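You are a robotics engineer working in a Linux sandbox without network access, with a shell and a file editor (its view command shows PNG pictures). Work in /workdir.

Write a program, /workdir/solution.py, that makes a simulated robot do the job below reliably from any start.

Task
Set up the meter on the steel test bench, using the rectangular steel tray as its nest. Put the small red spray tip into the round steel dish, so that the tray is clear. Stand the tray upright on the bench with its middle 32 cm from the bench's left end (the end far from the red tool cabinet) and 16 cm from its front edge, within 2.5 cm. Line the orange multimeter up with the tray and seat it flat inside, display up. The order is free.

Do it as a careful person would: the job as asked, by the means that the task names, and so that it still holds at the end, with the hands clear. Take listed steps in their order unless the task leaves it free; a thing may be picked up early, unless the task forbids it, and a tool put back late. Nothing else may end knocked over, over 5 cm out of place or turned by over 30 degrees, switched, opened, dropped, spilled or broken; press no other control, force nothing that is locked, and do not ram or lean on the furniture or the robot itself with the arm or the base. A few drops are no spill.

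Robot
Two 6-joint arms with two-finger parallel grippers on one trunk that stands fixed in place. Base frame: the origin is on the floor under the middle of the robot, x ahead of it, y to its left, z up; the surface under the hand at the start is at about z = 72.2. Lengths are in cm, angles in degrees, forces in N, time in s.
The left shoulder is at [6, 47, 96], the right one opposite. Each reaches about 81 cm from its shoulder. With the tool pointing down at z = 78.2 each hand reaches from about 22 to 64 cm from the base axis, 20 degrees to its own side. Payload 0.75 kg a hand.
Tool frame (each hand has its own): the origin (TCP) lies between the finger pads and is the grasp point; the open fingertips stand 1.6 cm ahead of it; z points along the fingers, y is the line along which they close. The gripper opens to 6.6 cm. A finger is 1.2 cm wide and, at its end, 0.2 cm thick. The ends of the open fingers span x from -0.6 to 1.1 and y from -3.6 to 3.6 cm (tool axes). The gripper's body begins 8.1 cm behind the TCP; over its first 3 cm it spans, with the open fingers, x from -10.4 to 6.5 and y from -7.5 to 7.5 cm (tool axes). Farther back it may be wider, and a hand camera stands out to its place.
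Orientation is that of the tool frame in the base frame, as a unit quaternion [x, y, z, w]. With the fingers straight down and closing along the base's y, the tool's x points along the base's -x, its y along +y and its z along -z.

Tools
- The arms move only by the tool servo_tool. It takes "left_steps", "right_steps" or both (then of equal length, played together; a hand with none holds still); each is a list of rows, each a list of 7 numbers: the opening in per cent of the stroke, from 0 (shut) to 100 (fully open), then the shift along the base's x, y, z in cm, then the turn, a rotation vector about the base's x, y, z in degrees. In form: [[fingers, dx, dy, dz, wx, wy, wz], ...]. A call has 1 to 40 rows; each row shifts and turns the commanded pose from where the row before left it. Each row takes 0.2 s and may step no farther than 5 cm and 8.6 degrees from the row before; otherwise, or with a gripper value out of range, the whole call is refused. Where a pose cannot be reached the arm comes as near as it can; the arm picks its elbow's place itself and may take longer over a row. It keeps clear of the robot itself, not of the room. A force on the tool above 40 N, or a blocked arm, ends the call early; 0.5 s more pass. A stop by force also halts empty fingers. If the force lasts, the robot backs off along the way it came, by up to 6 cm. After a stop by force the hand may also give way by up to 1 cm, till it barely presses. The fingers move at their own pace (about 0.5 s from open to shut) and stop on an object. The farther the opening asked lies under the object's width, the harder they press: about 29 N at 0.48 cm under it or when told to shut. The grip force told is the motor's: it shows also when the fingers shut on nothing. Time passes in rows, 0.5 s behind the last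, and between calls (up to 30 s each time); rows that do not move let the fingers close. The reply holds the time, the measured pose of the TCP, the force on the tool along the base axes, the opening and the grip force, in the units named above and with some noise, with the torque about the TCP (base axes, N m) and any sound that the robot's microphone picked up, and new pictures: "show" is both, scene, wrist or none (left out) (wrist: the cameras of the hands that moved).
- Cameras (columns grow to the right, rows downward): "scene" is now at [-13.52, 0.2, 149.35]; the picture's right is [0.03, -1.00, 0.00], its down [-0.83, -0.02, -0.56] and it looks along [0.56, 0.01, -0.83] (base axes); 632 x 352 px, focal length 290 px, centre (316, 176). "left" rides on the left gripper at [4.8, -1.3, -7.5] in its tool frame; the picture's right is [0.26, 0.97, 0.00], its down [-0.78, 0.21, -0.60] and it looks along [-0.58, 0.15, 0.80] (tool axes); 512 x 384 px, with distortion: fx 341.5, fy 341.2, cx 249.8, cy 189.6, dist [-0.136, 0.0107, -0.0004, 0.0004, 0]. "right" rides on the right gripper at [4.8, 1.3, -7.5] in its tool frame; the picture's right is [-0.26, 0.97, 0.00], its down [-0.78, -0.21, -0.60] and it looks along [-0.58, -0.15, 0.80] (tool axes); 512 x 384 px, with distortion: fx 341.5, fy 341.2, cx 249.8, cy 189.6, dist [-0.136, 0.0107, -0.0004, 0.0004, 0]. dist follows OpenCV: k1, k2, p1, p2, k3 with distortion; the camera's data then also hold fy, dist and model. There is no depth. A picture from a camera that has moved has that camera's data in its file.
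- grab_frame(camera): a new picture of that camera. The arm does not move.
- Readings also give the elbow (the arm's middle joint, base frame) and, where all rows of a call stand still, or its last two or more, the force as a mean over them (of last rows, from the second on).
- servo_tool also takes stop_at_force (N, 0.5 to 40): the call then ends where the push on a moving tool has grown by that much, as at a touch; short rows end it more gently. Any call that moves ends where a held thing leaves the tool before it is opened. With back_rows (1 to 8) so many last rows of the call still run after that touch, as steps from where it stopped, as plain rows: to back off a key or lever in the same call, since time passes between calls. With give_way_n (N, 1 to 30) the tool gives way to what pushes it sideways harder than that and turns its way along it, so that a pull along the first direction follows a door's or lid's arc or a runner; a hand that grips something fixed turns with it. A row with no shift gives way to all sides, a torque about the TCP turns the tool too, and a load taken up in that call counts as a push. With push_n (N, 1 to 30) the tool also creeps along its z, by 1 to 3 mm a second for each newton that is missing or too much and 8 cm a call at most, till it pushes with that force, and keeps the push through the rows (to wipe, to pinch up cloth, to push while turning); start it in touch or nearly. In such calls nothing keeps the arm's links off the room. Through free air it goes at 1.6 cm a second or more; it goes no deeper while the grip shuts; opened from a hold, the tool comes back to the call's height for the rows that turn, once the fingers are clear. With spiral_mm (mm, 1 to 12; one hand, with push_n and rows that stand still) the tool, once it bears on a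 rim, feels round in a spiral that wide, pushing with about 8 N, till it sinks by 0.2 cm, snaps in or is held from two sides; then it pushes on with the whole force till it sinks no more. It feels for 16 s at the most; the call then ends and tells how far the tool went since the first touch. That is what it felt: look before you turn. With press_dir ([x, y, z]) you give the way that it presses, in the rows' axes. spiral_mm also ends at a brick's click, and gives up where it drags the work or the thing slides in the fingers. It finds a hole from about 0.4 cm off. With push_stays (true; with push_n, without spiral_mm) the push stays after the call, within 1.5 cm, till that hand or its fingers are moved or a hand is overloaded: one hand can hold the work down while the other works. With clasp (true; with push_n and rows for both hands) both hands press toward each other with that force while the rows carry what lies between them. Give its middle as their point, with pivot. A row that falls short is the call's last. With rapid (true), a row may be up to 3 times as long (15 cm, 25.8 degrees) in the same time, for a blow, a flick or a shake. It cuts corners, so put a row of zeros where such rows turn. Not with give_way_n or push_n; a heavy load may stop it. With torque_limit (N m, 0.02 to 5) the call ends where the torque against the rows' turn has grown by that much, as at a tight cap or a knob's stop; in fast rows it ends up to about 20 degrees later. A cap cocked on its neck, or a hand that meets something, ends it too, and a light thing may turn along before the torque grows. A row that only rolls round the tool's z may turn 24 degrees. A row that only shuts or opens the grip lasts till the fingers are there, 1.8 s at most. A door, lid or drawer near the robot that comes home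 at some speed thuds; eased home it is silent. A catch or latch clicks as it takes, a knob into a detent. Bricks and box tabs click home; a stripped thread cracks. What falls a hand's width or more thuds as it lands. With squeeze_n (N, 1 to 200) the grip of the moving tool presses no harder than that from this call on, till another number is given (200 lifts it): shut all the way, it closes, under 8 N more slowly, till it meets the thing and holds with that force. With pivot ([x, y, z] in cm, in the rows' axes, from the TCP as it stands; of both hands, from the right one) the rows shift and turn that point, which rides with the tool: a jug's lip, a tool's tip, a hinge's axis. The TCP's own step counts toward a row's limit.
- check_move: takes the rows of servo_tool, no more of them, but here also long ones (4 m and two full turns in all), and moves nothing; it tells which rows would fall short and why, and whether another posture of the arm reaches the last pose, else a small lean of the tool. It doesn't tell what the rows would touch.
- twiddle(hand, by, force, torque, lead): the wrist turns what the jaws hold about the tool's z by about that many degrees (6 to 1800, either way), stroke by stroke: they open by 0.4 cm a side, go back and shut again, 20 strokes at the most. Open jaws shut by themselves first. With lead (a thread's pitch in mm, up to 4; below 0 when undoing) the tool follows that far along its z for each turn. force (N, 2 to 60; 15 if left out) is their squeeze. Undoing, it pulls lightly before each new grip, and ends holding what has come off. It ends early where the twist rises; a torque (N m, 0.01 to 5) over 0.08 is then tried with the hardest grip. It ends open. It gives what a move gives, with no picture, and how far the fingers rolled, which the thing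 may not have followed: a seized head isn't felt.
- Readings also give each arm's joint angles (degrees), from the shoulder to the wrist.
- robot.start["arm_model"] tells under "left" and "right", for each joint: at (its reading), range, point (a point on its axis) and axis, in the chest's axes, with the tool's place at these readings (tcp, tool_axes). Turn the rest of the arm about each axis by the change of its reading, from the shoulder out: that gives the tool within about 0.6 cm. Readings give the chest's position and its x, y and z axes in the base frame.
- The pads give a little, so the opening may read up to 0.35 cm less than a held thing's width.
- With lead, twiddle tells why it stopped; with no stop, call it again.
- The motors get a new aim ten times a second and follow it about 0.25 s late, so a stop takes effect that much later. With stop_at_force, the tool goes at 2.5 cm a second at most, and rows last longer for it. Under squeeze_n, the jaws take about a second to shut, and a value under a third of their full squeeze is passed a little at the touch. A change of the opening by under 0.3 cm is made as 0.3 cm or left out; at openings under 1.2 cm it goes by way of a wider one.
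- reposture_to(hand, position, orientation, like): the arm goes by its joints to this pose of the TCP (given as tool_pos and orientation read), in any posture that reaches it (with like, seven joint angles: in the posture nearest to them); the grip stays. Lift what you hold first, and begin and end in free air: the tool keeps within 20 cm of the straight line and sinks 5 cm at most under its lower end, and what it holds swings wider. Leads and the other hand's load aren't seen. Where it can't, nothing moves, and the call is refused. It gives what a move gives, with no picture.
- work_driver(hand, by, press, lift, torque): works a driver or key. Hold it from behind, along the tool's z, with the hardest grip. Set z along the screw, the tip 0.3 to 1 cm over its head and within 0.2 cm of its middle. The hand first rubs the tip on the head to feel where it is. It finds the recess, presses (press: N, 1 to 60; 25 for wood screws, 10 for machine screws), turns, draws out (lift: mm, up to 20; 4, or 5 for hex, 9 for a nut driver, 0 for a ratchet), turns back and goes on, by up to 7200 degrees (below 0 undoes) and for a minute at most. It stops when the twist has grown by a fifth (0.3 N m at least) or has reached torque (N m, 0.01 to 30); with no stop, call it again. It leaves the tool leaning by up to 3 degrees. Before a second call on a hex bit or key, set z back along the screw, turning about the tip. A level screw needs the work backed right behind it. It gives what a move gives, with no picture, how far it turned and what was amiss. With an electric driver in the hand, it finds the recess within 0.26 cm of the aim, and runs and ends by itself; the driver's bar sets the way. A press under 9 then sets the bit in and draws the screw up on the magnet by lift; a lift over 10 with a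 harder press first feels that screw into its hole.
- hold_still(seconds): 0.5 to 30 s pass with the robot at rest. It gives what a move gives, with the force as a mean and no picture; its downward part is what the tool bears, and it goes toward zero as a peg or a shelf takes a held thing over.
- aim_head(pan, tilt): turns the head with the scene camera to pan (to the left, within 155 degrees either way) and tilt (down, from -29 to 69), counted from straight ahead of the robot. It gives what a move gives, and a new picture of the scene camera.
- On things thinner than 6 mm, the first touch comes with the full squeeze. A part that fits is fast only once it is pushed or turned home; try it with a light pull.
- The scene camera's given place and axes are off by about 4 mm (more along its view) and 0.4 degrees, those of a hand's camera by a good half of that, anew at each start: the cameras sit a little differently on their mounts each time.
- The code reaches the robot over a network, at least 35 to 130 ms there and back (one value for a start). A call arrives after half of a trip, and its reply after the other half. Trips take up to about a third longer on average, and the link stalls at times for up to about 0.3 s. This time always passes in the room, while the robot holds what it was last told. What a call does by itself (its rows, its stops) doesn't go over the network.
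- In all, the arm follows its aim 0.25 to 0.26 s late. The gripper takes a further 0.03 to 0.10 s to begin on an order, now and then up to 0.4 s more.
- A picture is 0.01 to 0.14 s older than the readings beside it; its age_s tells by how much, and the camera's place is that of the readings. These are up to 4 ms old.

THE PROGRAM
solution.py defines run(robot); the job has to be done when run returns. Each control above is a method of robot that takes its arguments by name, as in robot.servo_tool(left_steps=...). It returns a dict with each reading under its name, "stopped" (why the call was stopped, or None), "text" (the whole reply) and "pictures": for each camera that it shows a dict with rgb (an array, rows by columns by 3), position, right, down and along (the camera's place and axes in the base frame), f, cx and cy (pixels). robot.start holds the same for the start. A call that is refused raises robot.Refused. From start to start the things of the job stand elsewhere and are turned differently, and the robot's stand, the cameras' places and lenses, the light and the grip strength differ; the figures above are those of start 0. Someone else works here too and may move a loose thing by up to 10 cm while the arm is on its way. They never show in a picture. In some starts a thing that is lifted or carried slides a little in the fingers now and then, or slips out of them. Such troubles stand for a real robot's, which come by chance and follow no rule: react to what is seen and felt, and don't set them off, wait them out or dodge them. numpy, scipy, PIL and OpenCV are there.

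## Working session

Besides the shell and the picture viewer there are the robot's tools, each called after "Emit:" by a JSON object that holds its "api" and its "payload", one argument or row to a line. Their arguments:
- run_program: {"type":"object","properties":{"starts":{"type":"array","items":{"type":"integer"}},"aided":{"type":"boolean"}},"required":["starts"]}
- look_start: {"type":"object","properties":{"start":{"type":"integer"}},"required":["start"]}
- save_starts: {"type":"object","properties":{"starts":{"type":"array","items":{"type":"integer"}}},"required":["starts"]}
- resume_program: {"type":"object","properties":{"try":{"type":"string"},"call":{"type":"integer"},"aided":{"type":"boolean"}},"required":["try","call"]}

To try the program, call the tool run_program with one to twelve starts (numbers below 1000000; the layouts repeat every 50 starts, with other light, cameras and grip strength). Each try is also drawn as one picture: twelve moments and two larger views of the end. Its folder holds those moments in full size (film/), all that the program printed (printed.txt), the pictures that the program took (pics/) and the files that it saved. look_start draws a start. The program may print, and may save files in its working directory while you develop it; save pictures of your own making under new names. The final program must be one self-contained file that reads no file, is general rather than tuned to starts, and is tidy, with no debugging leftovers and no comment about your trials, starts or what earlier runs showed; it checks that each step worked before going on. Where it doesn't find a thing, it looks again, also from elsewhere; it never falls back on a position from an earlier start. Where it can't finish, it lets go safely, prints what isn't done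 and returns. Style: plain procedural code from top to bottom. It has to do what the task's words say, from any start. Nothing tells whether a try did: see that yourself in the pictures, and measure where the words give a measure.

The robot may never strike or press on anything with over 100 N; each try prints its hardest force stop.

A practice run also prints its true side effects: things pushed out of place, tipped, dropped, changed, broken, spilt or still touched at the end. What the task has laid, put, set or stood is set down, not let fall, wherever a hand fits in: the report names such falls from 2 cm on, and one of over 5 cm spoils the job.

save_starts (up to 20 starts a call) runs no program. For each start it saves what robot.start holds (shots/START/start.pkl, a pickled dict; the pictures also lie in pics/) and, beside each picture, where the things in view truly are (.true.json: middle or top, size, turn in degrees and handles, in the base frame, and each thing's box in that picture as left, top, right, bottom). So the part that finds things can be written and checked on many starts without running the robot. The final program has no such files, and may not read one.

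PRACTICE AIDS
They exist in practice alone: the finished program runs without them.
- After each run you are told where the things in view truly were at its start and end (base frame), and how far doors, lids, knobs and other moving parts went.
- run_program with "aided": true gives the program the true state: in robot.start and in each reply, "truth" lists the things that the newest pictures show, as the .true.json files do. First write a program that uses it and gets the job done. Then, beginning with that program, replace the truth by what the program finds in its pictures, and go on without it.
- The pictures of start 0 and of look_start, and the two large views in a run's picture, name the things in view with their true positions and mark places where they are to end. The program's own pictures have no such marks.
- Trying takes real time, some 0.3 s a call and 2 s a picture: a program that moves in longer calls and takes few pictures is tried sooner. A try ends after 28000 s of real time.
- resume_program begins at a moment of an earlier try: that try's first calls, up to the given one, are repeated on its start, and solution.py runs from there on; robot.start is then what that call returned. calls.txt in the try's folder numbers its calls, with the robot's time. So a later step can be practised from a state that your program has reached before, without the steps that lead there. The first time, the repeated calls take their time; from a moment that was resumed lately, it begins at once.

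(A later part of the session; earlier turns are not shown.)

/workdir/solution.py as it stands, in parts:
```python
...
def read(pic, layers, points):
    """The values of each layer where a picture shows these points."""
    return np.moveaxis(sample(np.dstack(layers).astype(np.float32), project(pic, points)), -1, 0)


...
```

```bash
cd /workdir; cat src/c_plan.py
```

```text
# ---------------------------------------------------------------- planning

UPPER_ARM, FOREARM, HAND = 30.6, 30.0, 20.0
LEVELS = np.array([-0.6, 3.6, 4.3, 5.7, 9.0, 11.8, 30.0])
CLASP_HEIGHT, CLASP_LEAN = 3.1, 52
PUSH_HEIGHT = 2.6
GYRATION = 7.6     # how far out from its middle the meter rubs on the bench
EDGE_MARGIN = 6.0  # how near to the bench's edge the meter's middle may come
SIDE = {"left": 1, "right": -1}
FINGERTIP = {hand: np.array([0.2, SIDE[hand] * OPENING / 2, 1.6]) for hand in HANDS}  # the lower one in a clasp
SHUT_TIP = np.array([0.2, 0, 1.6])
SHUT_EDGES = np.array([[x, side * y, z] for side in (-1, 1)
                       for x, y, z in ((-0.6, 0.2, 1.6), (1.1, 0.2, 1.6), (-1.05, 1.0, -0.5), (1.7, 1.0, -0.5))])
SLIDE, HALFWAY, OVER_RIM = 0.6, 2.1, 4.3  # heights at which things are carried


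def ramp(value, easy, limit):
    """A cost: 0 while a value is easy, 1 at its limit, and more beyond."""
    return np.maximum((value - easy) / (limit - easy), 0) ** 2


def room(job, **instead):
    """How far each place on the grid lies from whatever is at least as tall as each of the levels."""
    meter, tray, dish, tip = ({**job, **instead}[name] for name in ("meter", "tray", "dish", "tip"))
    heights = job["clutter"].copy()
    if tip is not None:
        heights[norm(GRID - tip, axis=-1) < 1.2] = LEVELS[1]
    if tray is not None:
        heights[np.abs(beyond(GRID, tray, TRAY) + 0.1) < 0.3] = LEVELS[1]
    if dish is not None:
        heights[np.abs(norm(GRID - dish[:2], axis=-1) - DISH[0] + 0.3) < 0.5] = LEVELS[2]
    if meter is not None:
        heights[beyond(GRID, meter, METER) < 0] = LEVELS[3]
    heights[GRID[..., 0] < PLATFORM[0]] = LEVELS[5]
    return np.dstack([cv2.distanceTransform(np.uint8(heights < level - 0.01), cv2.DIST_L2, 5) / 2 for level in LEVELS])


def clearance(space, points):
    cells = np.clip(np.round((points[..., :2] - GRID[0, 0]) * 2).astype(int), 0, np.array(GRID.shape[:2]) - 1)
    above = np.float32(np.maximum(points[..., 2:] - BENCH_Z - LEVELS, 0))
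    return np.sqrt((space[cells[..., 0], cells[..., 1]] ** 2 + above ** 2).min(-1))


def hand_cost(job, hand, p, tool, space, width=OPENING, reach=(51, 58)):
    """How near poses bring an arm to its reach, to its joints' limits, to a straight wrist, or to other things."""
    y, z = tool[..., 1], tool[..., 2]
    out = p - HAND * z - job[hand]["points"][1] - job[hand]["error"][12:]
    far, level, ahead = norm(out, axis=-1), norm(out[..., :2], axis=-1), unit(out * [1, 1, 0])
    dip = np.arccos(np.clip((far ** 2 + FOREARM ** 2 - UPPER_ARM ** 2) / (2 * far * FOREARM), -1, 1))
    dip = (dip - np.arctan2(out[..., 2], level))[..., None]
    forearm = ahead * np.cos(dip) - UP * np.sin(dip)
    elbow_height = (out - FOREARM * forearm)[..., 2]
    hinge = unit(np.cross(forearm, z))
    twist, bend, roll = (np.degrees(np.arccos(np.clip((a * b).sum(-1), -1, 1)))
                         for a, b in ((hinge, np.cross(UP, ahead)), (forearm, z), (hinge, y)))
    balls = hand_balls(width)
    gaps = clearance(space, p[..., None, :] + balls[:, :3] @ np.swapaxes(tool, -1, -2)) - balls[:, 3]
    return (ramp(far, *reach) + ramp(level, 25, 14) + ramp(elbow_height, 9.5, 7) + ramp(bend, 32, 13)
            + ramp(bend, 100, 122) + ramp(twist, 110, 160) + ramp(roll, 120, 165)
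            + ramp(gaps, 0.5 + 0.6 * balls[:, 3], 0.15 * balls[:, 3]).max(-1))


def meter_room(poses, space):
    """How far the meter lies from other things at these poses."""
    return clearance(space + 9 * (LEVELS < 0), underside(poses, 2.0)).min(-1)


def plan_view(job, hand, target, shared=False):
    """The cost of a pose from which a hand's camera has a point in the middle of its picture, and that pose.
    If both hands share the view, each keeps to its own side of the point."""
    toward = bearing(target - job[hand]["points"][1])
    options = np.array([(turn, lean) for turn in (0, -20, 20, -40, 40) for lean in (0, 10, 20, 30)])
    tools = np.array([aim(toward + turn, lean) for turn, lean in options])
    places = target - tools @ [-10.5, 2.5 * SIDE[hand], 17.5]
    balls = hand_balls(OPENING)
    aside = SIDE[hand] * (places[:, None, 1] + tools[:, 1] @ balls[:, :3].T - target[1]) - balls[:, 3]
    costs = hand_cost(job, hand, places, tools, room(job)) + np.abs(options) @ [0.002, 0.005]
    costs += shared * ramp(aside.min(1), 4, 2)
    return costs.min(), (places[costs.argmin()], tools[costs.argmin()])


def raised(pose, height):
    return pose * [1, 1, 0, 1, 0, 0] + np.r_[0, 0, BENCH_Z + height, 0, 0, 0]


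def aligned(pose, other):
    """The other pose, with that of its two headings which lies nearer to this one's."""
    return raised(other + np.round((pose - other) / 180) * [0, 0, 0, 180, 0, 0], 0)


def clasp_pose(pose, hand, toward, gap=0.0, lift=0.0):
    """The pose of a hand that heads this way with its lower fingertip at the middle of the meter's long side."""
    outward = heading(pose[..., 3]) * SIDE[hand] * np.sign(heading(pose[..., 3])[..., 1:2])
    point = outward * (METER[0] + gap + 0.56 * np.abs(np.cross(outward, heading(toward))[..., 2:])) + UP * CLASP_HEIGHT
    point = point + np.cross(np.radians(pose[..., [4, 5, 3]]) * [1, 1, 0], point)
    tool = aim(toward, CLASP_LEAN, -90 * SIDE[hand])
    return pose[..., :3] + point + UP * lift - tool @ FINGERTIP[hand], tool


def plan_carry(job, starts, end, space):
    """For poses of the meter: the effort of lifting it between both hands and carrying it to an end pose, and the
    heading that each hand best keeps on the way. A stretched arm cannot squeeze within its force limit."""
    ends = aligned(starts, end)
    path = np.vstack([np.linspace(raised(starts, OVER_RIM), raised(ends, OVER_RIM), 3), [raised(ends, 1.4)]])
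    effort, towards = 0, {}
    for hand in HANDS:
        options = wrap(end[3] - 90, 180) - 90 * SIDE[hand] + np.arange(-15, 16, 5)
        costs = [hand_cost(job, hand, *clasp_pose(starts, hand, toward, 0.5, 0.6), space, reach=(43.5, 47.5))
                 + hand_cost(job, hand, *clasp_pose(path, hand, toward), space, reach=(44, 56)).max(0)
                 + ramp(np.abs(wrap(toward - starts[:, 3], 180)), 6, 30) + ramp(abs(wrap(toward - end[3], 180)), 0, 30)
                 for toward in options]
        effort, towards[hand] = effort + np.min(costs, axis=0) / 2, options[np.argmin(costs, axis=0)]
    return effort, towards


def seat_effort(job, starts):
    """How hard it is to seat the meter from these poses, and how much it is there in the tray's way."""
    space = room(job, meter=None, tip=None, tray=job["goal"])
    crowding = ramp(np.minimum(meter_room(starts, space), beyond(starts, job["goal"], TRAY)), 3.2, 0.8)
    return plan_carry(job, starts, job["goal"], space)[0] + crowding


def staging_place(job):
    """Where the meter is best taken from: beside the tray's place, within easy reach of both hands."""
    goal = job["goal"]
    poses = np.array([goal - [back, aside, 0, 0, 0, 0]
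                      for back in np.arange(-2, 16, 0.5) for aside in np.arange(8, 21, 0.5)])
    poses = poses[on_bench(job["bench"], poses, EDGE_MARGIN + 0.7)]
    return poses[(seat_effort(job, poses) + 0.01 * norm(poses - goal, axis=1)).argmin()]


def push_path(meter, pushes):
    """How the meter slides and turns ahead of a push, and where the pushed point goes, from just short of it.
    Each push is the heading of a side, how far from its middle and how long."""
    side, along, length = pushes.T
    travel = np.linspace(0, length, 5)
    turn = travel * along / GYRATION ** 2
    path = np.tile(raised(meter, 0), turn.shape + (1,))
    path[..., :3] -= (travel * np.sinc(turn / 2 / np.pi))[..., None] * heading(meter[3] + side + np.degrees(turn) / 2)
    path[..., 3] += np.degrees(turn)
    outward, half = heading(path[..., 3] + side), np.where(side % 180, METER[1], METER[0])
    points = path[..., :3] + outward * half[:, None] + np.cross(UP, outward) * along[:, None] + PUSH_HEIGHT * UP
    return path, np.vstack([points[:1] + 1.2 * outward[:1], points])


def pushing_edge(tool, forward):
    """From the tool point to the edge of the shut fingers that is foremost in a direction, level with their tip."""
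    edges = SHUT_EDGES @ np.swapaxes(tool, -1, -2)
    weights = np.exp(20 * edges @ forward[..., None])
    return (edges * weights).sum(-2) / weights.sum(-2) * [1, 1, 0] + tool @ SHUT_TIP * UP


def push_options(job, meter, space):
    """The pushes that can be made on a meter at this pose: each with its cost, its end, and how a hand makes it."""
    pushes = np.array([(side, along * (2.7 if side % 180 else 5.1), length) for side in range(0, 360, 90)
                       for along in np.linspace(-1, 1, 7) for length in (1.5, 3, 4.5, 6, 8, 10)])
    path, points = push_path(meter, pushes)
    stances = [(hand, turn, lean) for hand in HANDS for turn in (0, -40, 40, -80, 80) for lean in (0, 20, -20)]
    tools = np.array([[aim(meter[3] + side + 180 + turn, lean) for side in range(0, 360, 90)]
                      for _, turn, lean in stances])
    tools = tools[:, pushes[:, 0].astype(int) // 90]
    edges = pushing_edge(tools, -heading(path[3, :, 3] + pushes[:, 0] + 4 * np.sign(pushes[:, 1])))
    costs = np.array([hand_cost(job, hand, points[[0, 1, 3, 5]] - edge, tool, space, 0).max(0)
                      + abs(turn) / 400 + (lean < 0) / 10
                      for (hand, turn, lean), tool, edge in zip(stances, tools, edges)])
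    for hand, point in job["failed"]:
        costs[[stance[0] == hand for stance in stances]] += 0.5 * (norm(points[0] - point, axis=1) < 2.5)
    gaps = meter_room(path, space)
    crowding = ramp(gaps[1:] + np.maximum(1.2 - gaps[0], 0), 2.2, 0.8).max(0)
    risks = np.maximum(costs.min(0), crowding) + ~on_bench(job["bench"], path[-1], EDGE_MARGIN)
    return [{"cost": 0.4 + 0.5 * risks[k], "end": path[-1, k], "push": pushes[k], "from": points[0, k],
             "hand": stances[best][0], "tool": tools[best, k], "edge": edges[best, k]}
            for k, best in enumerate(costs.argmin(0)) if risks[k] < 1]


def plan_push(job, target):
    """The first of up to five pushes that bring the meter most cheaply to a target, or None if none does any good."""
    def outlook(poses):
        far = norm(poses[:, :2] - target[:2], axis=1) / 8 + np.abs(wrap(poses[:, 3] - target[3], 180)) / 45
        efforts = seat_effort(job, np.vstack([target, poses]))
        return 1.6 * far + np.tanh(1.5 * (efforts[1:] - efforts[0]))

    space, plans = room(job, meter=None), [(outlook(job["meter"][None])[0], 0, None, job["meter"])]
    best = plans[0]
    for _ in range(5):
        longer = [(spent + option["cost"], first or option, option["end"])
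                  for _, spent, first, pose in plans if spent + 0.4 < best[0]
                  for option in push_options(job, pose, space)]
        if not longer:
            break
        ahead, cells = outlook(np.array([pose for _, _, pose in longer])), {}
        for plan in sorted([(plan[0] + rest, *plan) for plan, rest in zip(longer, ahead)], key=lambda plan: plan[0]):
            cells.setdefault(tuple(np.round((aligned(target, plan[3]) - target) / [5, 5, 1, 25, 1, 1])), plan)
        plans = list(cells.values())[:7]
        best = min(best, plans[0], key=lambda plan: plan[0])
    return best[2]


def wall_pose(pose, wall, along, turn, lean, back=0.0):
    """A hand's pose with its fingers astride one of the tray's walls, or drawn back from there."""
    point = heading(wall) * TRAY + heading(wall + 90) * along + UP * 1.3
    tool = aim(pose[3] + wall + turn, lean)
    return place(point[None], pose)[0] - tool @ [0.2, 0, 1.6 + back], tool


def plan_tray(job, end):
    """The hand and the grip on a wall by which the tray is best taken to this pose, or None."""
    grips = [(wall, along, turn, lean) for wall in range(0, 360, 90) for along in (0, -3, 3) for turn in (-90, 90)
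             for lean in (0, 15, 30)]
    poses = [[wall_pose(pose, *grip) for grip in grips] for pose in np.linspace(job["tray"], end, 3)]
    places, tools = (np.array([[pose[k] for pose in row] for row in poses]) for k in (0, 1))
    awkward = np.array([0.002 * (wall % 180) + 0.04 * abs(along) + 0.005 * lean for wall, along, _, lean in grips])
    start, way = room(job, tray=None), room(job, tray=None, tip=None)
    costs = np.array([np.maximum(hand_cost(job, hand, places[0], tools[0], start, 4),
                                 hand_cost(job, hand, places, tools, way, 4).max(0)) + awkward for hand in HANDS])
    hand, k = np.unravel_index(costs.argmin(), costs.shape)
    print("   plan_tray", HANDS[hand], grips[k], costs.min())  # DEV
    return (HANDS[hand], grips[k]) if costs.min() < 2 else None


def pinch_pose(spot, toward, lean, back=0.0):
    """A hand's pose with its fingertips at the disc of a tip that lies on this spot, or drawn back from there."""
    tool = aim(toward, lean)
    return spot + 0.65 * UP - tool @ (SHUT_TIP + [0.8 * np.sin(np.radians(lean)), 0, back]), tool


def plan_pinch(job, hand, spots, width, best_lean, space):
    """The cost, the spot, the heading and the lean of the best pinch at one of these spots."""
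    toward = bearing(spots[0] - job[hand]["points"][1])
    options = [(spot, toward + turn, lean)
               for spot in spots for turn in range(-105, 106, 15) for lean in range(0, 46, 9)]
    costs = hand_cost(job, hand, *map(np.array, zip(*[pinch_pose(*option) for option in options])), space, width)
    costs += [0.05 * norm(spot - spots[0]) + 0.002 * abs(turned - toward) + 0.003 * lean
              + ramp(abs(lean - best_lean), 0, 45) for spot, turned, lean in options]
    return costs.min(), options[costs.argmin()]


def plan_drop(job, hand, best_lean):
    spots = at_height(job["dish"][:2], DISH_FLOOR + 0.4) + np.vstack([np.zeros(3), 2 * heading(np.arange(0, 360, 45))])
    return plan_pinch(job, hand, spots, 4.0, best_lean, room(job, tip=None))


def plan_tip(job, spot):
    """The hand, the opening and the pinch by which the tip is best picked up for the dish, or None."""
    plans, space = [], room(job, tip=None)
    for hand in HANDS:
        reach, drop = plan_drop(job, hand, 15)
        for width in (5.4, 4.0):
            cost, pinch = plan_pinch(job, hand, [spot], width, drop[2], space)
            plans.append((reach + cost + 0.2 * (5.4 - width), hand, width, pinch))
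    best = min(plans, key=lambda plan: plan[0])
    print("   plan_tip", best, plan_drop(job, best[1], best[3][2]))  # DEV
    return best[1:] if best[0] < 5 else None
```

```bash
cd /workdir; cat src/d_job.py
```

```text
# ---------------------------------------------------------------- looking

PARKED = {"left": (np.array([30.0, 44, 105]), aim(0, 0)), "right": (np.array([28.0, -40, 107]), aim(0, 0))}
HEAD_VIEWS = ((0, 56), (14, 62), (-16, 62), (0, 46))
SQUEEZE, METER_WEIGHT = 11.0, 4.4
MOST_STEPS, MOST_FAILURES = 20, 5


def park(job):
    """Takes the hands out of the head camera's way. There an arm that was stopped shows what its command now is."""
    for _ in range(3):
        away = {hand: PARKED[hand] for hand in HANDS if norm(job[hand]["p"] - PARKED[hand][0]) > 3}
        for hand in away:
            job[hand]["grip"] = 100.0
        if not away or travel(job, away):
            break
    for arm in (job[hand] for hand in HANDS if job[hand]["stopped"]):
        arm.update(stopped=False, bias=np.zeros(6))
        arm["command"] = lead(arm, arm["q"])


def look_at(job, hands, xy, height):
    for hand in hands:
        job[hand]["grip"] = 100.0
    views = {hand: plan_view(job, hand, at_height(xy[:2], height), len(hands) > 1)[1] for hand in hands}
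    return travel(job, views, "wrist")


def nearer_hand(job, xy):
    return min(HANDS, key=lambda hand: plan_view(job, hand, at_height(xy[:2], 0))[0])


def on_tray(job):
    """Whether any part of the meter lies over the tray."""
    return job["tray"] is not None and beyond(underside(job["meter"]), job["tray"], TRAY).min() < -1.0


def seated(job):
    edge = underside(job["meter"])
    return beyond(edge, job["tray"], TRAY).max() < 0.5 and np.ptp(edge[:, 2]) < 1.6


def tip_in_dish(job):
    return job["tip"] is not None and norm(job["tip"] - job["dish"][:2]) < DISH[0] - 0.5


def tray_off(job):
    return norm(job["tray"][:2] - job["goal"][:2])


def still_there(job, hands, name, planned, enough=any):
    """Whether these hands' newest pictures show a thing where it was when the step was planned."""
    return enough([observe(job, hand, name) for hand in hands]) and norm(job[name][:2] - planned[:2]) < 2


def scene_shows_meter(job):
    """Whether the newest scene picture shows the meter where it is thought to lie."""
    fit = fit_meter(scene_picture(job), job["meter"], FLAT * [2, 2, 1, 8, 1, 1])
    print("   scene_shows_meter", fit["pose"] - job["meter"], fit["view"], fit["found"])  # DEV
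    return fit["view"] > 0.3 and fit["found"] > 0.75 and norm(fit["pose"][:2] - job["meter"][:2]) < 1.5


def see_tip(job, hand, near):
    """Notes where a hand's newest picture shows the tip round about a point. False if it shows none."""
    tip = find_tip(without(hand_picture(job, hand), job["meter"], METER), norm(GRID - near[:2], axis=-1) < 15)
    job["tip"] = job["tip"] if tip is None else tip
    return tip is not None


def see_meter(job, hands):
    """Notes the meter's pose, with its height and tilt, from these hands' newest pictures. False if none shows it."""
    pics = [hand_picture(job, hand) for hand in hands]
    fits = [fit_meter(pic, job["meter"], np.array([1, 1, 1, 4, 8, 8.0])) for pic in pics]
    for fit in fits: print("   see_meter", fit["pose"], fit["view"], fit["found"], np.sqrt(np.diag(fit["doubt"])))  # DEV
    fits = [fit for fit in fits if fit["view"] > 0.2 and fit["found"] > 0.65]
    if fits:
        weights = [np.linalg.inv(fit["doubt"] + np.diag(np.square([0.15, 0.15, 0.15, 0.7, 0.7, 0.7]))) for fit in fits]
        job["meter"] = np.linalg.solve(sum(weights), sum(weight @ fit["pose"] for weight, fit in zip(weights, fits)))
    return bool(fits)


def read_scene(job):
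    """Notes all that the newest scene picture shows, and gives the names of these things."""
    pic = scene_picture(job)
    bench = job["bench"] = job["bench"] or find_bench(pic)
    if bench is None:
        return set()
    goal = np.array([bench["back"] - BENCH_DEPTH + FROM_FRONT, bench["left"] - FROM_LEFT]) @ axes_of(bench["turn"])
    job["goal"] = flat_pose(goal, bench["turn"] + 90)
    meter = find_meter(pic, bench)
    if meter is None:
        return {"bench"}
    note(job, "meter", meter)
    pic = without(pic, meter, METER)
    tip = find_tip(pic, on_bench(bench, GRID, 7))
    if tip is not None:
        job["tip"], pic = tip, without(pic, flat_pose(tip), TIP)
    (dish, dish_score), (job["likely tray"], tray_score) = find_vessels(pic, bench)
    if dish_score > SURE:
        job["dish"] = dish
    if tray_score > SURE and not on_tray(job):
        note(job, "tray", job["likely tray"])
    for name, size in (("meter", METER), ("tray", TRAY), ("dish", DISH)):
        pic = pic if job[name] is None else without(pic, job[name], size, 1.2)
    job["clutter"] = clutter_heights(pic if tip is None else without(pic, flat_pose(tip), TIP, 1), bench)
    seen = {"bench": True, "meter": True, "dish": dish_score > SURE, "tip": tip is not None, "tray": tray_score > SURE}
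    return {name for name in seen if seen[name]}


def survey(job):
    """Finds all things anew with the hands out of the way. Gives the names of those that could not be found."""
    park(job)
    missing = {"bench", "meter", "dish", "tray", "tip"}
    for pan, tilt in HEAD_VIEWS:
        take(job, job["robot"].aim_head(pan=pan, tilt=tilt))
        missing -= read_scene(job)
        if missing - {"tray", "tip"}:
            continue
        if on_tray(job) or "tray" in missing:
            missing = missing - {"tray"} if inspect_tray(job) else missing | {"tray"}
        if tip_in_dish(job) or missing == {"tip"} and search_tip(job):
            missing -= {"tip"}
        park(job)
        if not missing:
            break
    return sorted(missing)


def inspect_tray(job):
    """Looks closely for the tray wherever it may stand, and at how the meter lies in it."""
    for guess in (job["tray"], job["likely tray"], job["meter"]):
        if guess is not None:
            note(job, "tray", raised(guess, 0))
            look_at(job, ["left"], guess, 3)
            if not observe(job, "left", "tray"):
                continue
            if not on_tray(job):
                return True
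            if see_meter(job, ["left"]):
                job["meter"][2] += BENCH_Z + TRAY_FLOOR - underside(job["meter"])[:, 2].min()
                return True
    job["tray"] = None
    return False


def search_tip(job):
    """Looks for the tip with the hands' cameras: where it was last, and round the dish, the tray and the meter."""
    for xy in (job["tip"], job["dish"], job["tray"], job["meter"]):
        if xy is not None:
            hand = nearer_hand(job, xy)
            look_at(job, [hand], xy, 0)
            if see_tip(job, hand, xy):
                return True
            park(job)
    return False


# ---------------------------------------------------------------- one hand: the tray and the tip

def withdraw(job, hand, width, show="none"):
    """Opens a hand and draws it back along its fingers."""
    arm = job[hand]
    set_grip(job, hand, width)
    return move(job, {hand: [(arm["p"] - 6 * arm["R"][:, 2], arm["R"])]}, step=2, show=show)


def move_tray(job, target):
    """Carries the tray to a pose by one of its walls, just clear of the bench."""
    grip = plan_tray(job, aligned(job["tray"], target))
    if grip is None:
        return False
    hand, grip = grip
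    planned = job["tray"].copy()
    if not (look_at(job, [hand], planned, 2) and still_there(job, [hand], "tray", planned)
            and travel(job, {hand: wall_pose(job["tray"], *grip, 4)}, "wrist")
            and still_there(job, [hand], "tray", planned)):
        return False
    start, end = job["tray"], aligned(job["tray"], target)
    job[hand]["grip"] = 100 * 4 / OPENING
    done = (move(job, {hand: [wall_pose(start, *grip, 3), wall_pose(start, *grip)]}, step=0.8)
            and set_grip(job, hand, 0)
            and move(job, {hand: [wall_pose(raised(pose, SLIDE), *grip) for pose in (start, end)]}, step=1.2)
            and move(job, {hand: [wall_pose(end, *grip)]}, step=0.4))
    print("   tray width", job[hand]["width"])  # DEV
    withdraw(job, hand, 3.5)
    return done


def tip_spot(job):
    inside = beyond(job["tip"], job["tray"], TRAY) < 0
    return at_height(job["tip"], TRAY_FLOOR if inside else 0)


def pick_tip(job):
    """Pinches the tip by its disc and lifts it. Gives the hand that holds it and its pinch, or None."""
    plan = plan_tip(job, tip_spot(job))
    if plan is None:
        return None
    hand, width, (planned, toward, lean) = plan
    if not look_at(job, [hand], planned, 1):
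        return None
    observe(job, hand, "tray")
    job[hand]["grip"] = 100 * width / OPENING
    for back in (6, 3):
        if not see_tip(job, hand, planned) or norm(job["tip"] - planned[:2]) > 2:
            return None
        pose = pinch_pose(tip_spot(job), toward, lean, back)
        if not (travel(job, {hand: pose}, "wrist") if back > 4 else move(job, {hand: [pose]}, step=1.5, show="wrist")):
            return None
    if (see_tip(job, hand, planned) and norm(job["tip"] - planned[:2]) < 2
            and move(job, {hand: [pinch_pose(tip_spot(job), toward, lean, back) for back in (2, 0)]}, step=0.8)
            and set_grip(job, hand, 0) and holds_tip(job, hand)
            and move(job, {hand: [pinch_pose(at_height(job["tip"], 4.6), toward, lean)]}, step=1.2)
            and holds_tip(job, hand)):
        return hand, (tip_spot(job), toward, lean)
    withdraw(job, hand, 4)
    return None


def holds_tip(job, hand):
    print("   tip width", job[hand]["width"])  # DEV
    return 0.6 < job[hand]["width"] < 3.4


def see_dish(job):
    """Notes where the newest scene picture shows the dish, unless the arm hides it."""
    pic = without(without(scene_picture(job), job["meter"], METER), job["tray"], TRAY)
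    dish, score = find_dish(pic, job["bench"])
    print("   see_dish", dish[:2], score)  # DEV
    if score > SURE and norm(dish[:2] - job["dish"][:2]) < 12:
        job["dish"] = dish


def move_tip(job):
    """Takes the tip to the dish, just above the rims, and sets it down there; failing that, puts it back."""
    held = pick_tip(job)
    if held is None:
        return False
    hand, pinch = held
    for short, height in ((11, 4.5), (10.5, 5.2), (0, 5.2), (0, 5.2)):
        spot, toward, lean = plan_drop(job, hand, pinch[2])[1]
        height = height if beyond(np.linspace(pinch[0], spot, 20), job["meter"], METER).min() > 4 else 7
        above = at_height(spot[:2] - short * unit(spot[:2] - pinch[0][:2]), height)
        done = move(job, {hand: [pinch_pose(above, toward, lean)]}, step=2, show="scene") and holds_tip(job, hand)
        if done:
            see_dish(job)
        if not done or norm(above[:2] - job["dish"][:2]) < 3.2:
            break
    if done:
        move(job, {hand: [pinch_pose(spot, toward, lean)]}, step=0.7)
    elif holds_tip(job, hand):
        move(job, {hand: [pinch_pose(at_height(pinch[0][:2], height), *pinch[1:]), pinch_pose(*pinch)]}, step=1.2)
    job["tip"] = None
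    withdraw(job, hand, 4, "wrist")
    return see_tip(job, hand, job[hand]["p"]) and tip_in_dish(job)


def push_meter(job, plan):
    """Slides and turns the meter on the bench with the shut fingers of one hand."""
    hand, tool, planned = plan["hand"], plan["tool"], job["meter"].copy()

    def way():
        return [(point - plan["edge"], tool) for point in push_path(job["meter"], plan["push"][None])[1][:, 0]]

    print("   push", plan["hand"], plan["push"], plan["cost"], plan["end"])  # DEV
    if not (look_at(job, [hand], planned, 3) and still_there(job, [hand], "meter", planned)):
        return False
    if not (travel(job, {hand: (way()[0][0] + 6 * UP, tool)}, "both")
            and (still_there(job, [hand], "meter", planned) or scene_shows_meter(job))):
        return False
    done = (set_grip(job, hand, 0) and move(job, {hand: way()[:1]}, step=1.2)
            and move(job, {hand: way()[1:]}, step=0.8, learn=0))
    if not done:
        job["failed"].append((hand, plan["from"]))
    back = job[hand]["p"] + 1.2 * heading((plan["end"] if done else planned)[3] + plan["push"][0])
    move(job, {hand: [(back, tool), (back + 6 * UP, tool)]}, step=1.5)
    return done


# ---------------------------------------------------------------- both hands: the meter

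def between_fingertips(job):
    """The pose of the line from the left lower fingertip to the right one, and its length."""
    left, right = (job[hand]["p"] + job[hand]["R"] @ FINGERTIP[hand] for hand in HANDS)
    return np.r_[(left + right) / 2, bearing(right - left), 0, 0], norm(right - left)


def levelled(pose):
    """The pose that the meter takes if it swings level about its clasped middle."""
    return np.r_[place(CLASP_HEIGHT * UP[None], pose)[0] - CLASP_HEIGHT * UP, pose[3], 0, 0]


def mark_hold(job, hold):
    """Notes how the meter lies between the fingertips. False if that is no safe hold."""
    line, hold["width"] = between_fingertips(job)
    hold["offset"] = line - levelled(job["meter"])
    print("   hold", hold["offset"], "width %.2f" % hold["width"], job["meter"], dev_truth(job))  # DEV
    return norm(hold["offset"][:3] - UP * CLASP_HEIGHT) < 1.8 and abs(hold["width"] - 2 * METER[0]) < 1.4


def squeeze(job):
    """Has both hands press toward each other from where they now are."""
    inward = heading(between_fingertips(job)[0][3])
    for hand in HANDS:
        job[hand].update(slack=np.zeros(6), bias=np.zeros(6), push=SIDE[hand] * inward * SQUEEZE)
    return play(job, {hand: [lead(job[hand], job[hand]["q"])] for hand in HANDS}, "none", 1)


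def clasp(job, hold):
    """Brings both lower fingertips against the meter, looking again on the way. False if it is not between them.
    Hands that point away from the robot touch with their fingertips' near corners, so they are set farther out."""
    planned, toe = job["meter"].copy(), (hold["left"] - hold["right"] + 180) / 2
    shift = job["balance"] + [np.interp(toe, [-2, 5], [0, 0.35]), 0, 0, 0, 0, 0]

    def poses(gaps, lift):
        return {hand: clasp_pose(job["meter"] + shift, hand, hold[hand], gap, lift) for hand, gap in zip(HANDS, gaps)}

    def go(gaps, lift, **options):
        return move(job, {hand: [pose] for hand, pose in poses(gaps, lift).items()}, **options)

    for hand in HANDS:
        job[hand]["touch"] = FINGERTIP[hand]
    return (look_at(job, HANDS, planned, 3) and still_there(job, HANDS, "meter", planned, any if on_tray(job) else all)
            and travel(job, poses((3, 3), 6), "wrist") and still_there(job, HANDS, "meter", planned)
            and go((1.5, 1.5), 1.5, step=2, show="wrist") and still_there(job, HANDS, "meter", planned)
            and go((0.7, 0.9), 0.2, step=1) and go((0.15, 0.6), 0, step=0.4)
            and move(job, {"right": [poses((0, -0.3), 0)["right"]]}, step=0.4, learn=0)
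            and squeeze(job) and squeeze(job) and mark_hold(job, hold))


def carry(job, hold, end, look=False):
    """Takes the clasped meter to a pose in short moves, keeping up the squeeze till it is about to land.
    In a lift a stretched arm goes first, so that the other does not bear down on it. False if it does not get there."""
    if hold["lost"]:
        return False
    start = levelled(job["meter"])
    count = int(max(norm(end[:3] - start[:3]) / 4.6, abs(end[3] - start[3]) / 12)) + 1
    for k, pose in enumerate(np.linspace(start, end, count + 1)[1:]):
        line, ways = pose + hold["offset"], {}
        for hand in HANDS:
            arm, inward, tool = job[hand], SIDE[hand] * heading(line[3]), aim(hold[hand], CLASP_LEAN, -90 * SIDE[hand])
            arm["push"] = inward * SQUEEZE + UP * METER_WEIGHT / 2
            if pose[2] < BENCH_Z + 1:
                arm.update(push=inward * 0.6 * SQUEEZE, slack=np.zeros(6))
            ways[hand] = [(line[:3] - inward * hold["width"] / 2 - tool @ FINGERTIP[hand], tool)]
            if k == 0 and end[2] > start[2] + 1.5:
                stretch = norm(arm["p"] - HAND * tool[:, 2] - arm["points"][1])
                ways[hand].insert(0, (arm["p"] + UP * np.interp(stretch, [42, 47], [0, 1]), arm["R"]))
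        moved = move(job, ways, step=0.7, learn=0.4, show="wrist" if look and k == count - 1 else "none")
        line, width = between_fingertips(job)
        job["meter"] = pose + wrap(line - hold["offset"] - pose)
        print("   carry", job["meter"] - pose, "width %.2f" % width, dev_truth(job))  # DEV
        hold.update(lost=job["left"]["stopped"] or abs(width - hold["width"]) > 0.7, width=width)
        if hold["lost"] or not moved:
            return False
    return not look or see_meter(job, HANDS) and mark_hold(job, hold)


def unclasp(job):
    """Eases the squeeze and takes both hands out and up."""
    outward = -heading(between_fingertips(job)[0][3])
    for hand in HANDS:
        job[hand]["push"], job[hand]["bias"] = np.zeros(3), np.zeros(6)
    for out, up, step in ((0.7, 0.3, 0.5), (2.5, 6, 1.8)):
        move(job, {hand: [(job[hand]["p"] + SIDE[hand] * out * outward + up * UP, job[hand]["R"])] for hand in HANDS},
             step=step, learn=0)


def swing(pose):
    """That part of the meter's tilt which is about the line between the fingertips."""
    axis = axes_of(pose[3])[0]
    return axis * (pose[4:] @ axis)


def downhill(tilt):
    return unit(tilt[::-1] * [1, -1])


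def lift_meter(job, hold):
    """Lifts the clasped meter above the tray's rim. False if it fails to, or if one end hangs low enough to
    catch the rim. If that end sank in the lift, the next clasp is made nearer to it."""
    was_level = norm(swing(job["meter"])) < 4
    if not carry(job, hold, raised(job["meter"], OVER_RIM), look=True):
        return False
    if norm(swing(job["meter"])) < 4:
        return True
    job["balance"][:2] += 0.3 * was_level * downhill(swing(job["meter"]))
    return False


def line_up(job, hold):
    """Brings the held meter over the tray, by what the hands' cameras show of both. False if the tray is not there."""
    for _ in range(4):
        if not (carry(job, hold, raised(aligned(job["meter"], job["tray"]), OVER_RIM), look=True)
                and any([observe(job, hand, "tray", 0.06) for hand in HANDS])
                and see_meter(job, HANDS) and mark_hold(job, hold)):
            return False
        miss = levelled(job["meter"]) - aligned(job["meter"], job["tray"])
        across, along = axes_of(job["tray"][3]) @ miss[:2]
        print("   line_up %.2f %.2f" % (across, along), miss)  # DEV
        if abs(across) < 0.55 and abs(along) < 0.3 and abs(miss[3]) < 3:
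            break
    return True


def lower_in(job, hold):
    """Lowers the held meter into the tray. If an end or a side catches on the rim, draws it off that wall."""
    target, axes, hanging = aligned(job["meter"], job["tray"]), axes_of(job["meter"][3]), swing(job["meter"])
    for _ in range(3):
        if not carry(job, hold, raised(target, HALFWAY), look=True):
            break
        tilts = axes @ (job["meter"][4:] - hanging)
        edges = job["meter"][2] - BENCH_Z + METER[[1, 0]] * np.radians(np.abs(tilts))
        caught = (np.abs(tilts) > 4.5) & (edges > TRAY[2] - np.array([0.8, 0.2]))
        print("   lower_in tilt", tilts, edges, caught)  # DEV
        if not caught.any():
            break
        target[:2] += 0.6 * downhill((tilts * caught) @ axes)
    return carry(job, hold, raised(target, TRAY_FLOOR + 0.2))


def set_down(job, hold, pose):
    """Carries the held meter on to a free place on the bench and lowers it there."""
    away = [raised(job["meter"], OVER_RIM), raised(pose, OVER_RIM)] if on_tray(job) else []
    return all(carry(job, hold, step) for step in [*away, raised(pose, HALFWAY), raised(pose, 0.2)])


def seat(job, hold):
    """Takes the clasped meter into the tray, from the bench or from the rim. If the tray is gone, it is put back."""
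    home, perched = job["meter"].copy(), on_tray(job)
    if (lift_meter(job, hold) or perched) and (line_up(job, hold) or perched):
        return lower_in(job, hold)
    set_down(job, hold, home)
    return False


def unseat(job, hold):
    """Takes the clasped meter out of the tray. If it would not clear the rim, it is put back."""
    if lift_meter(job, hold):
        return set_down(job, hold, aligned(job["meter"], staging_place(job)))
    lower_in(job, hold)
    return False


def carry_meter(job, action):
    """Clasps the meter between both hands, seats or unseats it, and lets go."""
    end = job["tray"] if action is seat else staging_place(job)
    effort, towards = plan_carry(job, job["meter"][None], end, room(job, meter=None, tip=None))
    hold = {"lost": False, **{hand: towards[hand][0] for hand in HANDS}}
    print("   carry_meter", effort, hold)  # DEV
    if effort[0] > 2:
        return False
    done = clasp(job, hold) and action(job, hold)
    unclasp(job)
    return done


# ---------------------------------------------------------------- the job

def undone(job):
    checks = {"the tip is not in the dish": tip_in_dish(job), "the tray is not in its place": tray_off(job) < 1.8,
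              "the meter is not seated in the tray": seated(job)}
    return [text for text, good in checks.items() if not good]


def next_step(job):
    """Does what is next to do, by how things now stand."""
    if not tip_in_dish(job) and beyond(job["tip"], job["tray"], TRAY) > 0:
        return move_tip(job)
    if on_tray(job):
        return carry_meter(job, unseat if seated(job) or not tip_in_dish(job) else seat)
    target = staging_place(job)
    now, best = seat_effort(job, np.array([job["meter"], target]))
    print("   effort %.2f %.2f" % (now, best), target)  # DEV
    push = plan_push(job, target) if now > best + 0.2 else None
    if push is not None:
        return push_meter(job, push)
    if tray_off(job) > 0.9 or abs(wrap(job["tray"][3] - job["goal"][3], 180)) > 8:
        return move_tray(job, job["goal"])
    if not tip_in_dish(job):
        return move_tip(job)
    return carry_meter(job, seat)


def dev_truth(job):  # DEV
    return " ".join("%s(%.1f %.1f %.1f %d %d)" % (t["name"].split()[-1][-5:], *t["centre"], t["yaw"], t["tilt"]) for t in job["reply"].get("truth", []) if t["name"] in ("orange multimeter", "steel drip tray", "red spray tip"))  # DEV
  # DEV
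  # DEV
def run(robot):
    """Surveys the bench and takes the next step, till the survey shows the job done or no more can be done."""
    import contextlib  # DEV
    with open("dev.txt", "w") as f, contextlib.redirect_stdout(f):  # DEV
        try: work(robot)  # DEV
        finally: pickle.dump(LOG, open("log.pkl", "wb"))  # DEV
    print("".join(l.replace("== done ", "")[0] for l in open("dev.txt") if l.startswith(("== done", "Stop"))), open("dev.txt").readlines()[-1])  # DEV
def work(robot):  # DEV
    job, failures = new_job(robot), 0
    for step in range(MOST_STEPS + 1):
        missing = survey(job)
        print("== t", job["reply"]["time"], missing, *["%s %s" % (k, None if job[k] is None else job[k].round(1).tolist()) for k in ("goal", "meter", "tray", "dish", "tip")], dev_truth(job))  # DEV
        left = ["the %s was not found" % name for name in missing] or undone(job)
        if missing or not left or step == MOST_STEPS or failures == MOST_FAILURES:
            break
        failures = 0 if next_step(job) else failures + 1
        print("== done", not failures)  # DEV
    park(job)
    print("Not done: " + "; ".join(left) if left else "Done.")
```

```bash
cd /workdir; python3 dev/build.py; python3 -c "import ast;ast.parse(open('solution.py').read())"; cat dev/rep.sh; cat dev/build.py; ls runs | tail -5
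```

```text
1480 lines
#!/bin/bash
# compact report of the steps of runs
for d in "$@"; do echo "=== $d"; grep -E "^==|^   push|^   effort|plan_t|carry_meter|Stop|Not done" runs/$d/dev.txt | sed -E 's/np.float64//g; s/, 72.2//g; s/, -?0.0, -?0.0//g; s/goal \[[^]]*\]//; s/^   plan_tip.*/   tip/; s/^   plan_tray/   tray/; s/(carry_meter [^{]*).*/\1/; s/(push [a-z]* \[[^]]*\]).*/\1/; s/ dish \[[^]]*\]//; s/ tip\([^)]*\)//; s/(effort [0-9.]* [0-9.]*).*/\1/' | awk '/^== t/{printf "\n%s", substr($0,6); next}{printf " %s",$0}' | tr -s ' ' | cut -c1-260; echo; done
import sys,re,glob
def source(dev=True,extra=None):
    s=''.join(open(f).read() for f in sorted(glob.glob('/workdir/src/[a-d]_*.py')))
    if extra: s+=open(extra).read()
    if not dev: s=''.join(l for l in s.splitlines(True) if '# DEV' not in l)
    return s
if __name__=='__main__':
    a=sys.argv[1:]
    s=source('final' not in a,next((x for x in a if x.endswith('.py')),None))
    compile(s,'solution.py','exec'); open('/workdir/solution.py','w').write(s); print(len(s.splitlines()),'lines')
043_start32
043_start39
044_start32
045_start32
046_start32
```

Emit:
{"api": "run_program", "payload": {
  "starts": [32,82,132,81,51,86,78,89],
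  "aided": true
}}

```text
start 32: the program ran to its end; ended at 168 s after 65 calls; force stops 0; side effects: none; picture: runs/047_start32/film.png
truly, at the start (base frame, cm): red spray tip middle [44.2, 22.0, 74.0], turned -90.0 degrees; parts dish top [62.3, 4.4, 73.6], turned -64.0 degrees; steel drip tray middle [44.2, 22.0, 73.9], turned -90.0 degrees; the steel test bench top [47.0, 15.0, 72.2], turned -90.0 degrees; orange multimeter middle [31.7, -12.3, 75.0], turned 91.0 degrees; drip tray top [44.2, 22.0, 72.6], turned -90.0 degrees; steel parts dish middle [62.3, 4.4, 74.3], turned -64.0 degrees
truly, at the end (base frame, cm): red spray tip middle [61.5, 6.8, 75.0], turned -36.0 degrees; parts dish top [62.4, 4.5, 73.6], turned -62.0 degrees; steel drip tray middle [42.7, 10.2, 73.9], turned -90.0 degrees; the steel test bench top [47.0, 15.0, 72.2], turned -90.0 degrees; orange multimeter middle [42.5, 10.3, 75.4], turned 87.0 degrees; motor shaft middle [37.8, -59.4, 83.5], turned to 0.0 degrees (shut 0.0, open 360.0); brass hose nipple middle [32.0, -36.2, 73.9], turned -50.0 degrees; brass hose union middle [48.2, -39.4, 73.7], turned -110.0 degrees
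truly, parts that move: motor shaft turns from 0 (shut) to 360 (open) degrees: 0 at the start, 0 to 0 on the way, 0 at the end
TTTTT Done.

start 82: the program ran to its end; ended at 312 s after 122 calls; force stops 0; side effects: none; picture: runs/047_start82/film.png
truly, at the start (base frame, cm): red spray tip middle [44.2, 22.0, 74.0], turned -90.0 degrees; parts dish top [62.3, 4.4, 73.6], turned -64.0 degrees; steel drip tray middle [44.2, 22.0, 73.9], turned -90.0 degrees; the steel test bench top [47.0, 15.0, 72.2], turned -90.0 degrees; orange multimeter middle [31.7, -12.3, 75.0], turned 91.0 degrees; drip tray top [44.2, 22.0, 72.6], turned -90.0 degrees; steel parts dish middle [62.3, 4.4, 74.3], turned -64.0 degrees; brass hose nipple middle [32.0, -36.2, 73.9], turned -50.0 degrees; black spray gun middle [57.5, -23.7, 73.8], turned -80.0 degrees
truly, at the end (base frame, cm): red spray tip middle [60.7, 6.0, 75.0], turned -31.0 degrees; parts dish top [62.3, 4.4, 73.6], turned -64.0 degrees; steel drip tray middle [40.7, 8.9, 73.9], turned -89.0 degrees; the steel test bench top [47.0, 15.0, 72.2], turned -90.0 degrees; orange multimeter middle [40.7, 8.9, 75.4], turned 88.0 degrees; motor shaft middle [37.8, -59.4, 83.5], turned to 0.0 degrees (shut 0.0, open 360.0); brass hose nipple middle [32.0, -36.2, 73.9], turned -50.0 degrees; brass hose union middle [48.2, -39.4, 73.7], turned -110.0 degrees
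truly, parts that move: motor shaft turns from 0 (shut) to 360 (open) degrees: 0 at the start, 0 to 0 on the way, 0 at the end
TTFFFTFTFTT Done.

start 132: the program ran to its end; ended at 144 s after 56 calls; force stops 0; side effects: none; picture: runs/047_start132/film.png
truly, at the start (base frame, cm): red spray tip middle [44.2, 22.0, 74.0], turned -90.0 degrees; parts dish top [62.3, 4.4, 73.6], turned -64.0 degrees; steel drip tray middle [44.2, 22.0, 73.9], turned -90.0 degrees; the steel test bench top [47.0, 15.0, 72.2], turned -90.0 degrees; orange multimeter middle [31.7, -12.3, 75.0], turned 91.0 degrees; drip tray top [44.2, 22.0, 72.6], turned -90.0 degrees; steel parts dish middle [62.3, 4.4, 74.3], turned -64.0 degrees
truly, at the end (base frame, cm): red spray tip middle [60.2, 6.1, 75.0], turned -37.0 degrees; parts dish top [62.3, 4.4, 73.6], turned -64.0 degrees; steel drip tray middle [41.6, 9.7, 73.9], turned -90.0 degrees; the steel test bench top [47.0, 15.0, 72.2], turned -90.0 degrees; orange multimeter middle [41.6, 9.7, 75.4], turned 90.0 degrees; motor shaft middle [37.8, -59.4, 83.5], turned to 0.0 degrees (shut 0.0, open 360.0); brass hose nipple middle [32.0, -36.2, 73.9], turned -50.0 degrees; brass hose union middle [48.2, -39.4, 73.7], turned -110.0 degrees
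truly, parts that move: motor shaft turns from 0 (shut) to 360 (open) degrees: 0 at the start, 0 to 0 on the way, 0 at the end
TTTT Done.

start 81: the program ran to its end; ended at 231 s after 86 calls; force stops 0; side effects: none; picture: runs/047_start81/film.png
truly, at the start (base frame, cm): red spray tip middle [42.0, 14.2, 74.0], turned -90.0 degrees; parts dish top [63.4, -5.2, 73.6], turned -164.0 degrees; steel drip tray middle [42.0, 14.2, 73.9], turned -90.0 degrees; the steel test bench top [47.0, 10.0, 72.2], turned -90.0 degrees; orange multimeter middle [36.2, -19.7, 75.0], turned -86.0 degrees; drip tray top [42.0, 14.2, 72.6], turned -90.0 degrees; brass hose nipple middle [32.0, -41.2, 73.9], turned -50.0 degrees; steel parts dish middle [63.4, -5.2, 74.3], turned -164.0 degrees; black spray gun middle [55.3, -31.5, 73.8], turned -80.0 degrees
truly, at the end (base frame, cm): red spray tip middle [62.8, -5.2, 75.0], turned -109.0 degrees; parts dish top [63.4, -5.2, 73.6], turned -164.0 degrees; steel drip tray middle [42.5, 4.6, 73.9], turned -91.0 degrees; the steel test bench top [47.0, 10.0, 72.2], turned -90.0 degrees; orange multimeter middle [32.6, -10.3, 75.0], turned -87.0 degrees; drip tray top [42.5, 4.6, 72.6], turned -91.0 degrees; brass hose nipple middle [32.0, -41.2, 73.9], turned -50.0 degrees; motor shaft middle [37.8, -64.4, 83.5], turned to 0.0 degrees (shut 0.0, open 360.0); brass hose union middle [46.0, -47.2, 73.7], turned -110.0 degrees
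truly, parts that move: motor shaft turns from 0 (shut) to 360 (open) degrees: 0 at the start, 0 to 0 on the way, 0 at the end
TTSSSSSSTSSSSTTFFFFF Not done: the meter is not seated in the tray

start 51: the program ran to its end; ended at 143 s after 56 calls; force stops 0; side effects: none; picture: runs/047_start51/film.png
truly, at the start (base frame, cm): red spray tip middle [47.0, 20.5, 74.0], turned -90.0 degrees; parts dish top [67.1, 14.0, 73.6], turned -113.0 degrees; steel drip tray middle [47.0, 20.5, 73.9], turned -90.0 degrees; the steel test bench top [52.0, 10.0, 72.2], turned -90.0 degrees; orange multimeter middle [38.0, -13.0, 75.0], turned 77.0 degrees; drip tray top [47.0, 20.5, 72.6], turned -90.0 degrees; steel parts dish middle [67.1, 14.0, 74.3], turned -113.0 degrees
truly, at the end (base frame, cm): red spray tip middle [66.4, 15.4, 75.0], turned -45.0 degrees; parts dish top [67.1, 14.0, 73.6], turned -113.0 degrees; steel drip tray middle [47.7, 5.1, 73.9], turned -90.0 degrees; the steel test bench top [52.0, 10.0, 72.2], turned -90.0 degrees; orange multimeter middle [47.6, 5.1, 75.4], turned 91.0 degrees; brass hose nipple middle [37.0, -41.2, 73.9], turned -50.0 degrees; motor shaft middle [42.8, -64.4, 83.5], turned to 0.0 degrees (shut 0.0, open 360.0); brass hose union middle [51.0, -40.9, 73.7], turned -110.0 degrees
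truly, parts that move: motor shaft turns from 0 (shut) to 360 (open) degrees: 0 at the start, 0 to 0 on the way, 0 at the end
TTTT Done.

start 86: the program ran to its end; ended at 195 s after 72 calls; force stops 0; side effects: none; picture: runs/047_start86/film.png
truly, at the start (base frame, cm): red spray tip middle [42.0, 20.8, 74.0], turned -90.0 degrees; parts dish top [63.7, 5.5, 73.6], turned -150.0 degrees; steel drip tray middle [42.0, 20.8, 73.9], turned -90.0 degrees; the steel test bench top [47.0, 10.0, 72.2], turned -90.0 degrees; orange multimeter middle [32.8, -16.8, 75.0], turned -27.0 degrees; drip tray top [42.0, 20.8, 72.6], turned -90.0 degrees; black spray gun middle [55.3, -24.9, 73.8], turned -80.0 degrees; steel parts dish middle [63.7, 5.5, 74.3], turned -150.0 degrees; brass hose nipple middle [32.0, -41.2, 73.9], turned -50.0 degrees; brass hose union middle [46.0, -40.6, 73.7], turned -110.0 degrees
truly, at the end (base frame, cm): red spray tip middle [63.0, 7.3, 75.0], turned -32.0 degrees; parts dish top [63.7, 5.5, 73.6], turned -150.0 degrees; steel drip tray middle [42.4, 5.1, 73.9], turned -91.0 degrees; the steel test bench top [47.0, 10.0, 72.2], turned -90.0 degrees; orange multimeter middle [42.4, 5.2, 75.4], turned -92.0 degrees; brass hose nipple middle [32.0, -41.2, 73.9], turned -50.0 degrees; motor shaft middle [37.8, -64.4, 83.5], turned to 0.0 degrees (shut 0.0, open 360.0); brass hose union middle [46.0, -40.6, 73.7], turned -110.0 degrees
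truly, parts that move: motor shaft turns from 0 (shut) to 360 (open) degrees: 0 at the start, 0 to 0 on the way, 0 at the end
TTTTTT Done.

start 78: the program ran to its end; ended at 248 s after 86 calls; force stops 0; side effects: none; picture: runs/047_start78/film.png
truly, at the start (base frame, cm): red spray tip middle [42.0, 21.2, 74.0], turned -90.0 degrees; parts dish top [62.9, 12.7, 73.6], turned -102.0 degrees; steel drip tray middle [42.0, 21.2, 73.9], turned -90.0 degrees; the steel test bench top [47.0, 10.0, 72.2], turned -90.0 degrees; orange multimeter middle [35.8, -16.1, 75.0], turned 173.0 degrees; drip tray top [42.0, 21.2, 72.6], turned -90.0 degrees; black spray gun middle [55.3, -24.5, 73.8], turned -80.0 degrees; steel parts dish middle [62.9, 12.7, 74.3], turned -102.0 degrees; brass hose nipple middle [32.0, -41.2, 73.9], turned -50.0 degrees; brass hose union middle [46.0, -40.2, 73.7], turned -110.0 degrees
truly, at the end (base frame, cm): parts dish top [62.9, 12.7, 73.6], turned -102.0 degrees; steel drip tray middle [42.5, 5.1, 73.9], turned -90.0 degrees; the steel test bench top [47.0, 10.0, 72.2], turned -90.0 degrees; orange multimeter middle [33.1, -10.1, 75.0], turned 97.0 degrees; drip tray top [42.5, 5.1, 72.6], turned -90.0 degrees; brass hose nipple middle [32.0, -41.2, 73.9], turned -50.0 degrees; motor shaft middle [37.8, -64.4, 83.5], turned to 0.0 degrees (shut 0.0, open 360.0); brass hose union middle [46.0, -40.2, 73.7], turned -110.0 degrees
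truly, parts that move: motor shaft turns from 0 (shut) to 360 (open) degrees: 0 at the start, 0 to 0 on the way, 0 at the end
TTTTSSSTTSFFFFF Not done: the meter is not seated in the tray

start 89: the program ran to its end; ended at 205 s after 71 calls; force stops 0; side effects: none; picture: runs/047_start89/film.png
truly, at the start (base frame, cm): red spray tip middle [40.8, 17.0, 74.0], turned -90.0 degrees; parts dish top [60.8, 2.0, 73.6], turned -90.0 degrees; steel drip tray middle [40.8, 17.0, 73.9], turned -90.0 degrees; the steel test bench top [42.0, 10.0, 72.2], turned -90.0 degrees; orange multimeter middle [30.9, -13.4, 75.0], turned 173.0 degrees; drip tray top [40.8, 17.0, 72.6], turned -90.0 degrees; brass hose nipple middle [27.0, -41.2, 73.9], turned -50.0 degrees
truly, at the end (base frame, cm): red spray tip middle [59.9, 2.9, 75.0], turned -30.0 degrees; parts dish top [60.8, 2.0, 73.6], turned -90.0 degrees; steel drip tray middle [36.4, 5.1, 73.9], turned -90.0 degrees; the steel test bench top [42.0, 10.0, 72.2], turned -90.0 degrees; orange multimeter middle [36.5, 5.1, 75.4], turned 90.0 degrees; brass hose nipple middle [27.0, -41.2, 73.9], turned -50.0 degrees; motor shaft middle [32.8, -64.4, 83.5], turned to 0.0 degrees (shut 0.0, open 360.0); brass hose union middle [44.8, -44.4, 73.7], turned -110.0 degrees; black spray gun middle [54.1, -28.7, 73.8], turned -80.0 degrees
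truly, parts that move: motor shaft turns from 0 (shut) to 360 (open) degrees: 0 at the start, 0 to 0 on the way, 0 at the end
TTTTTT Done.
```

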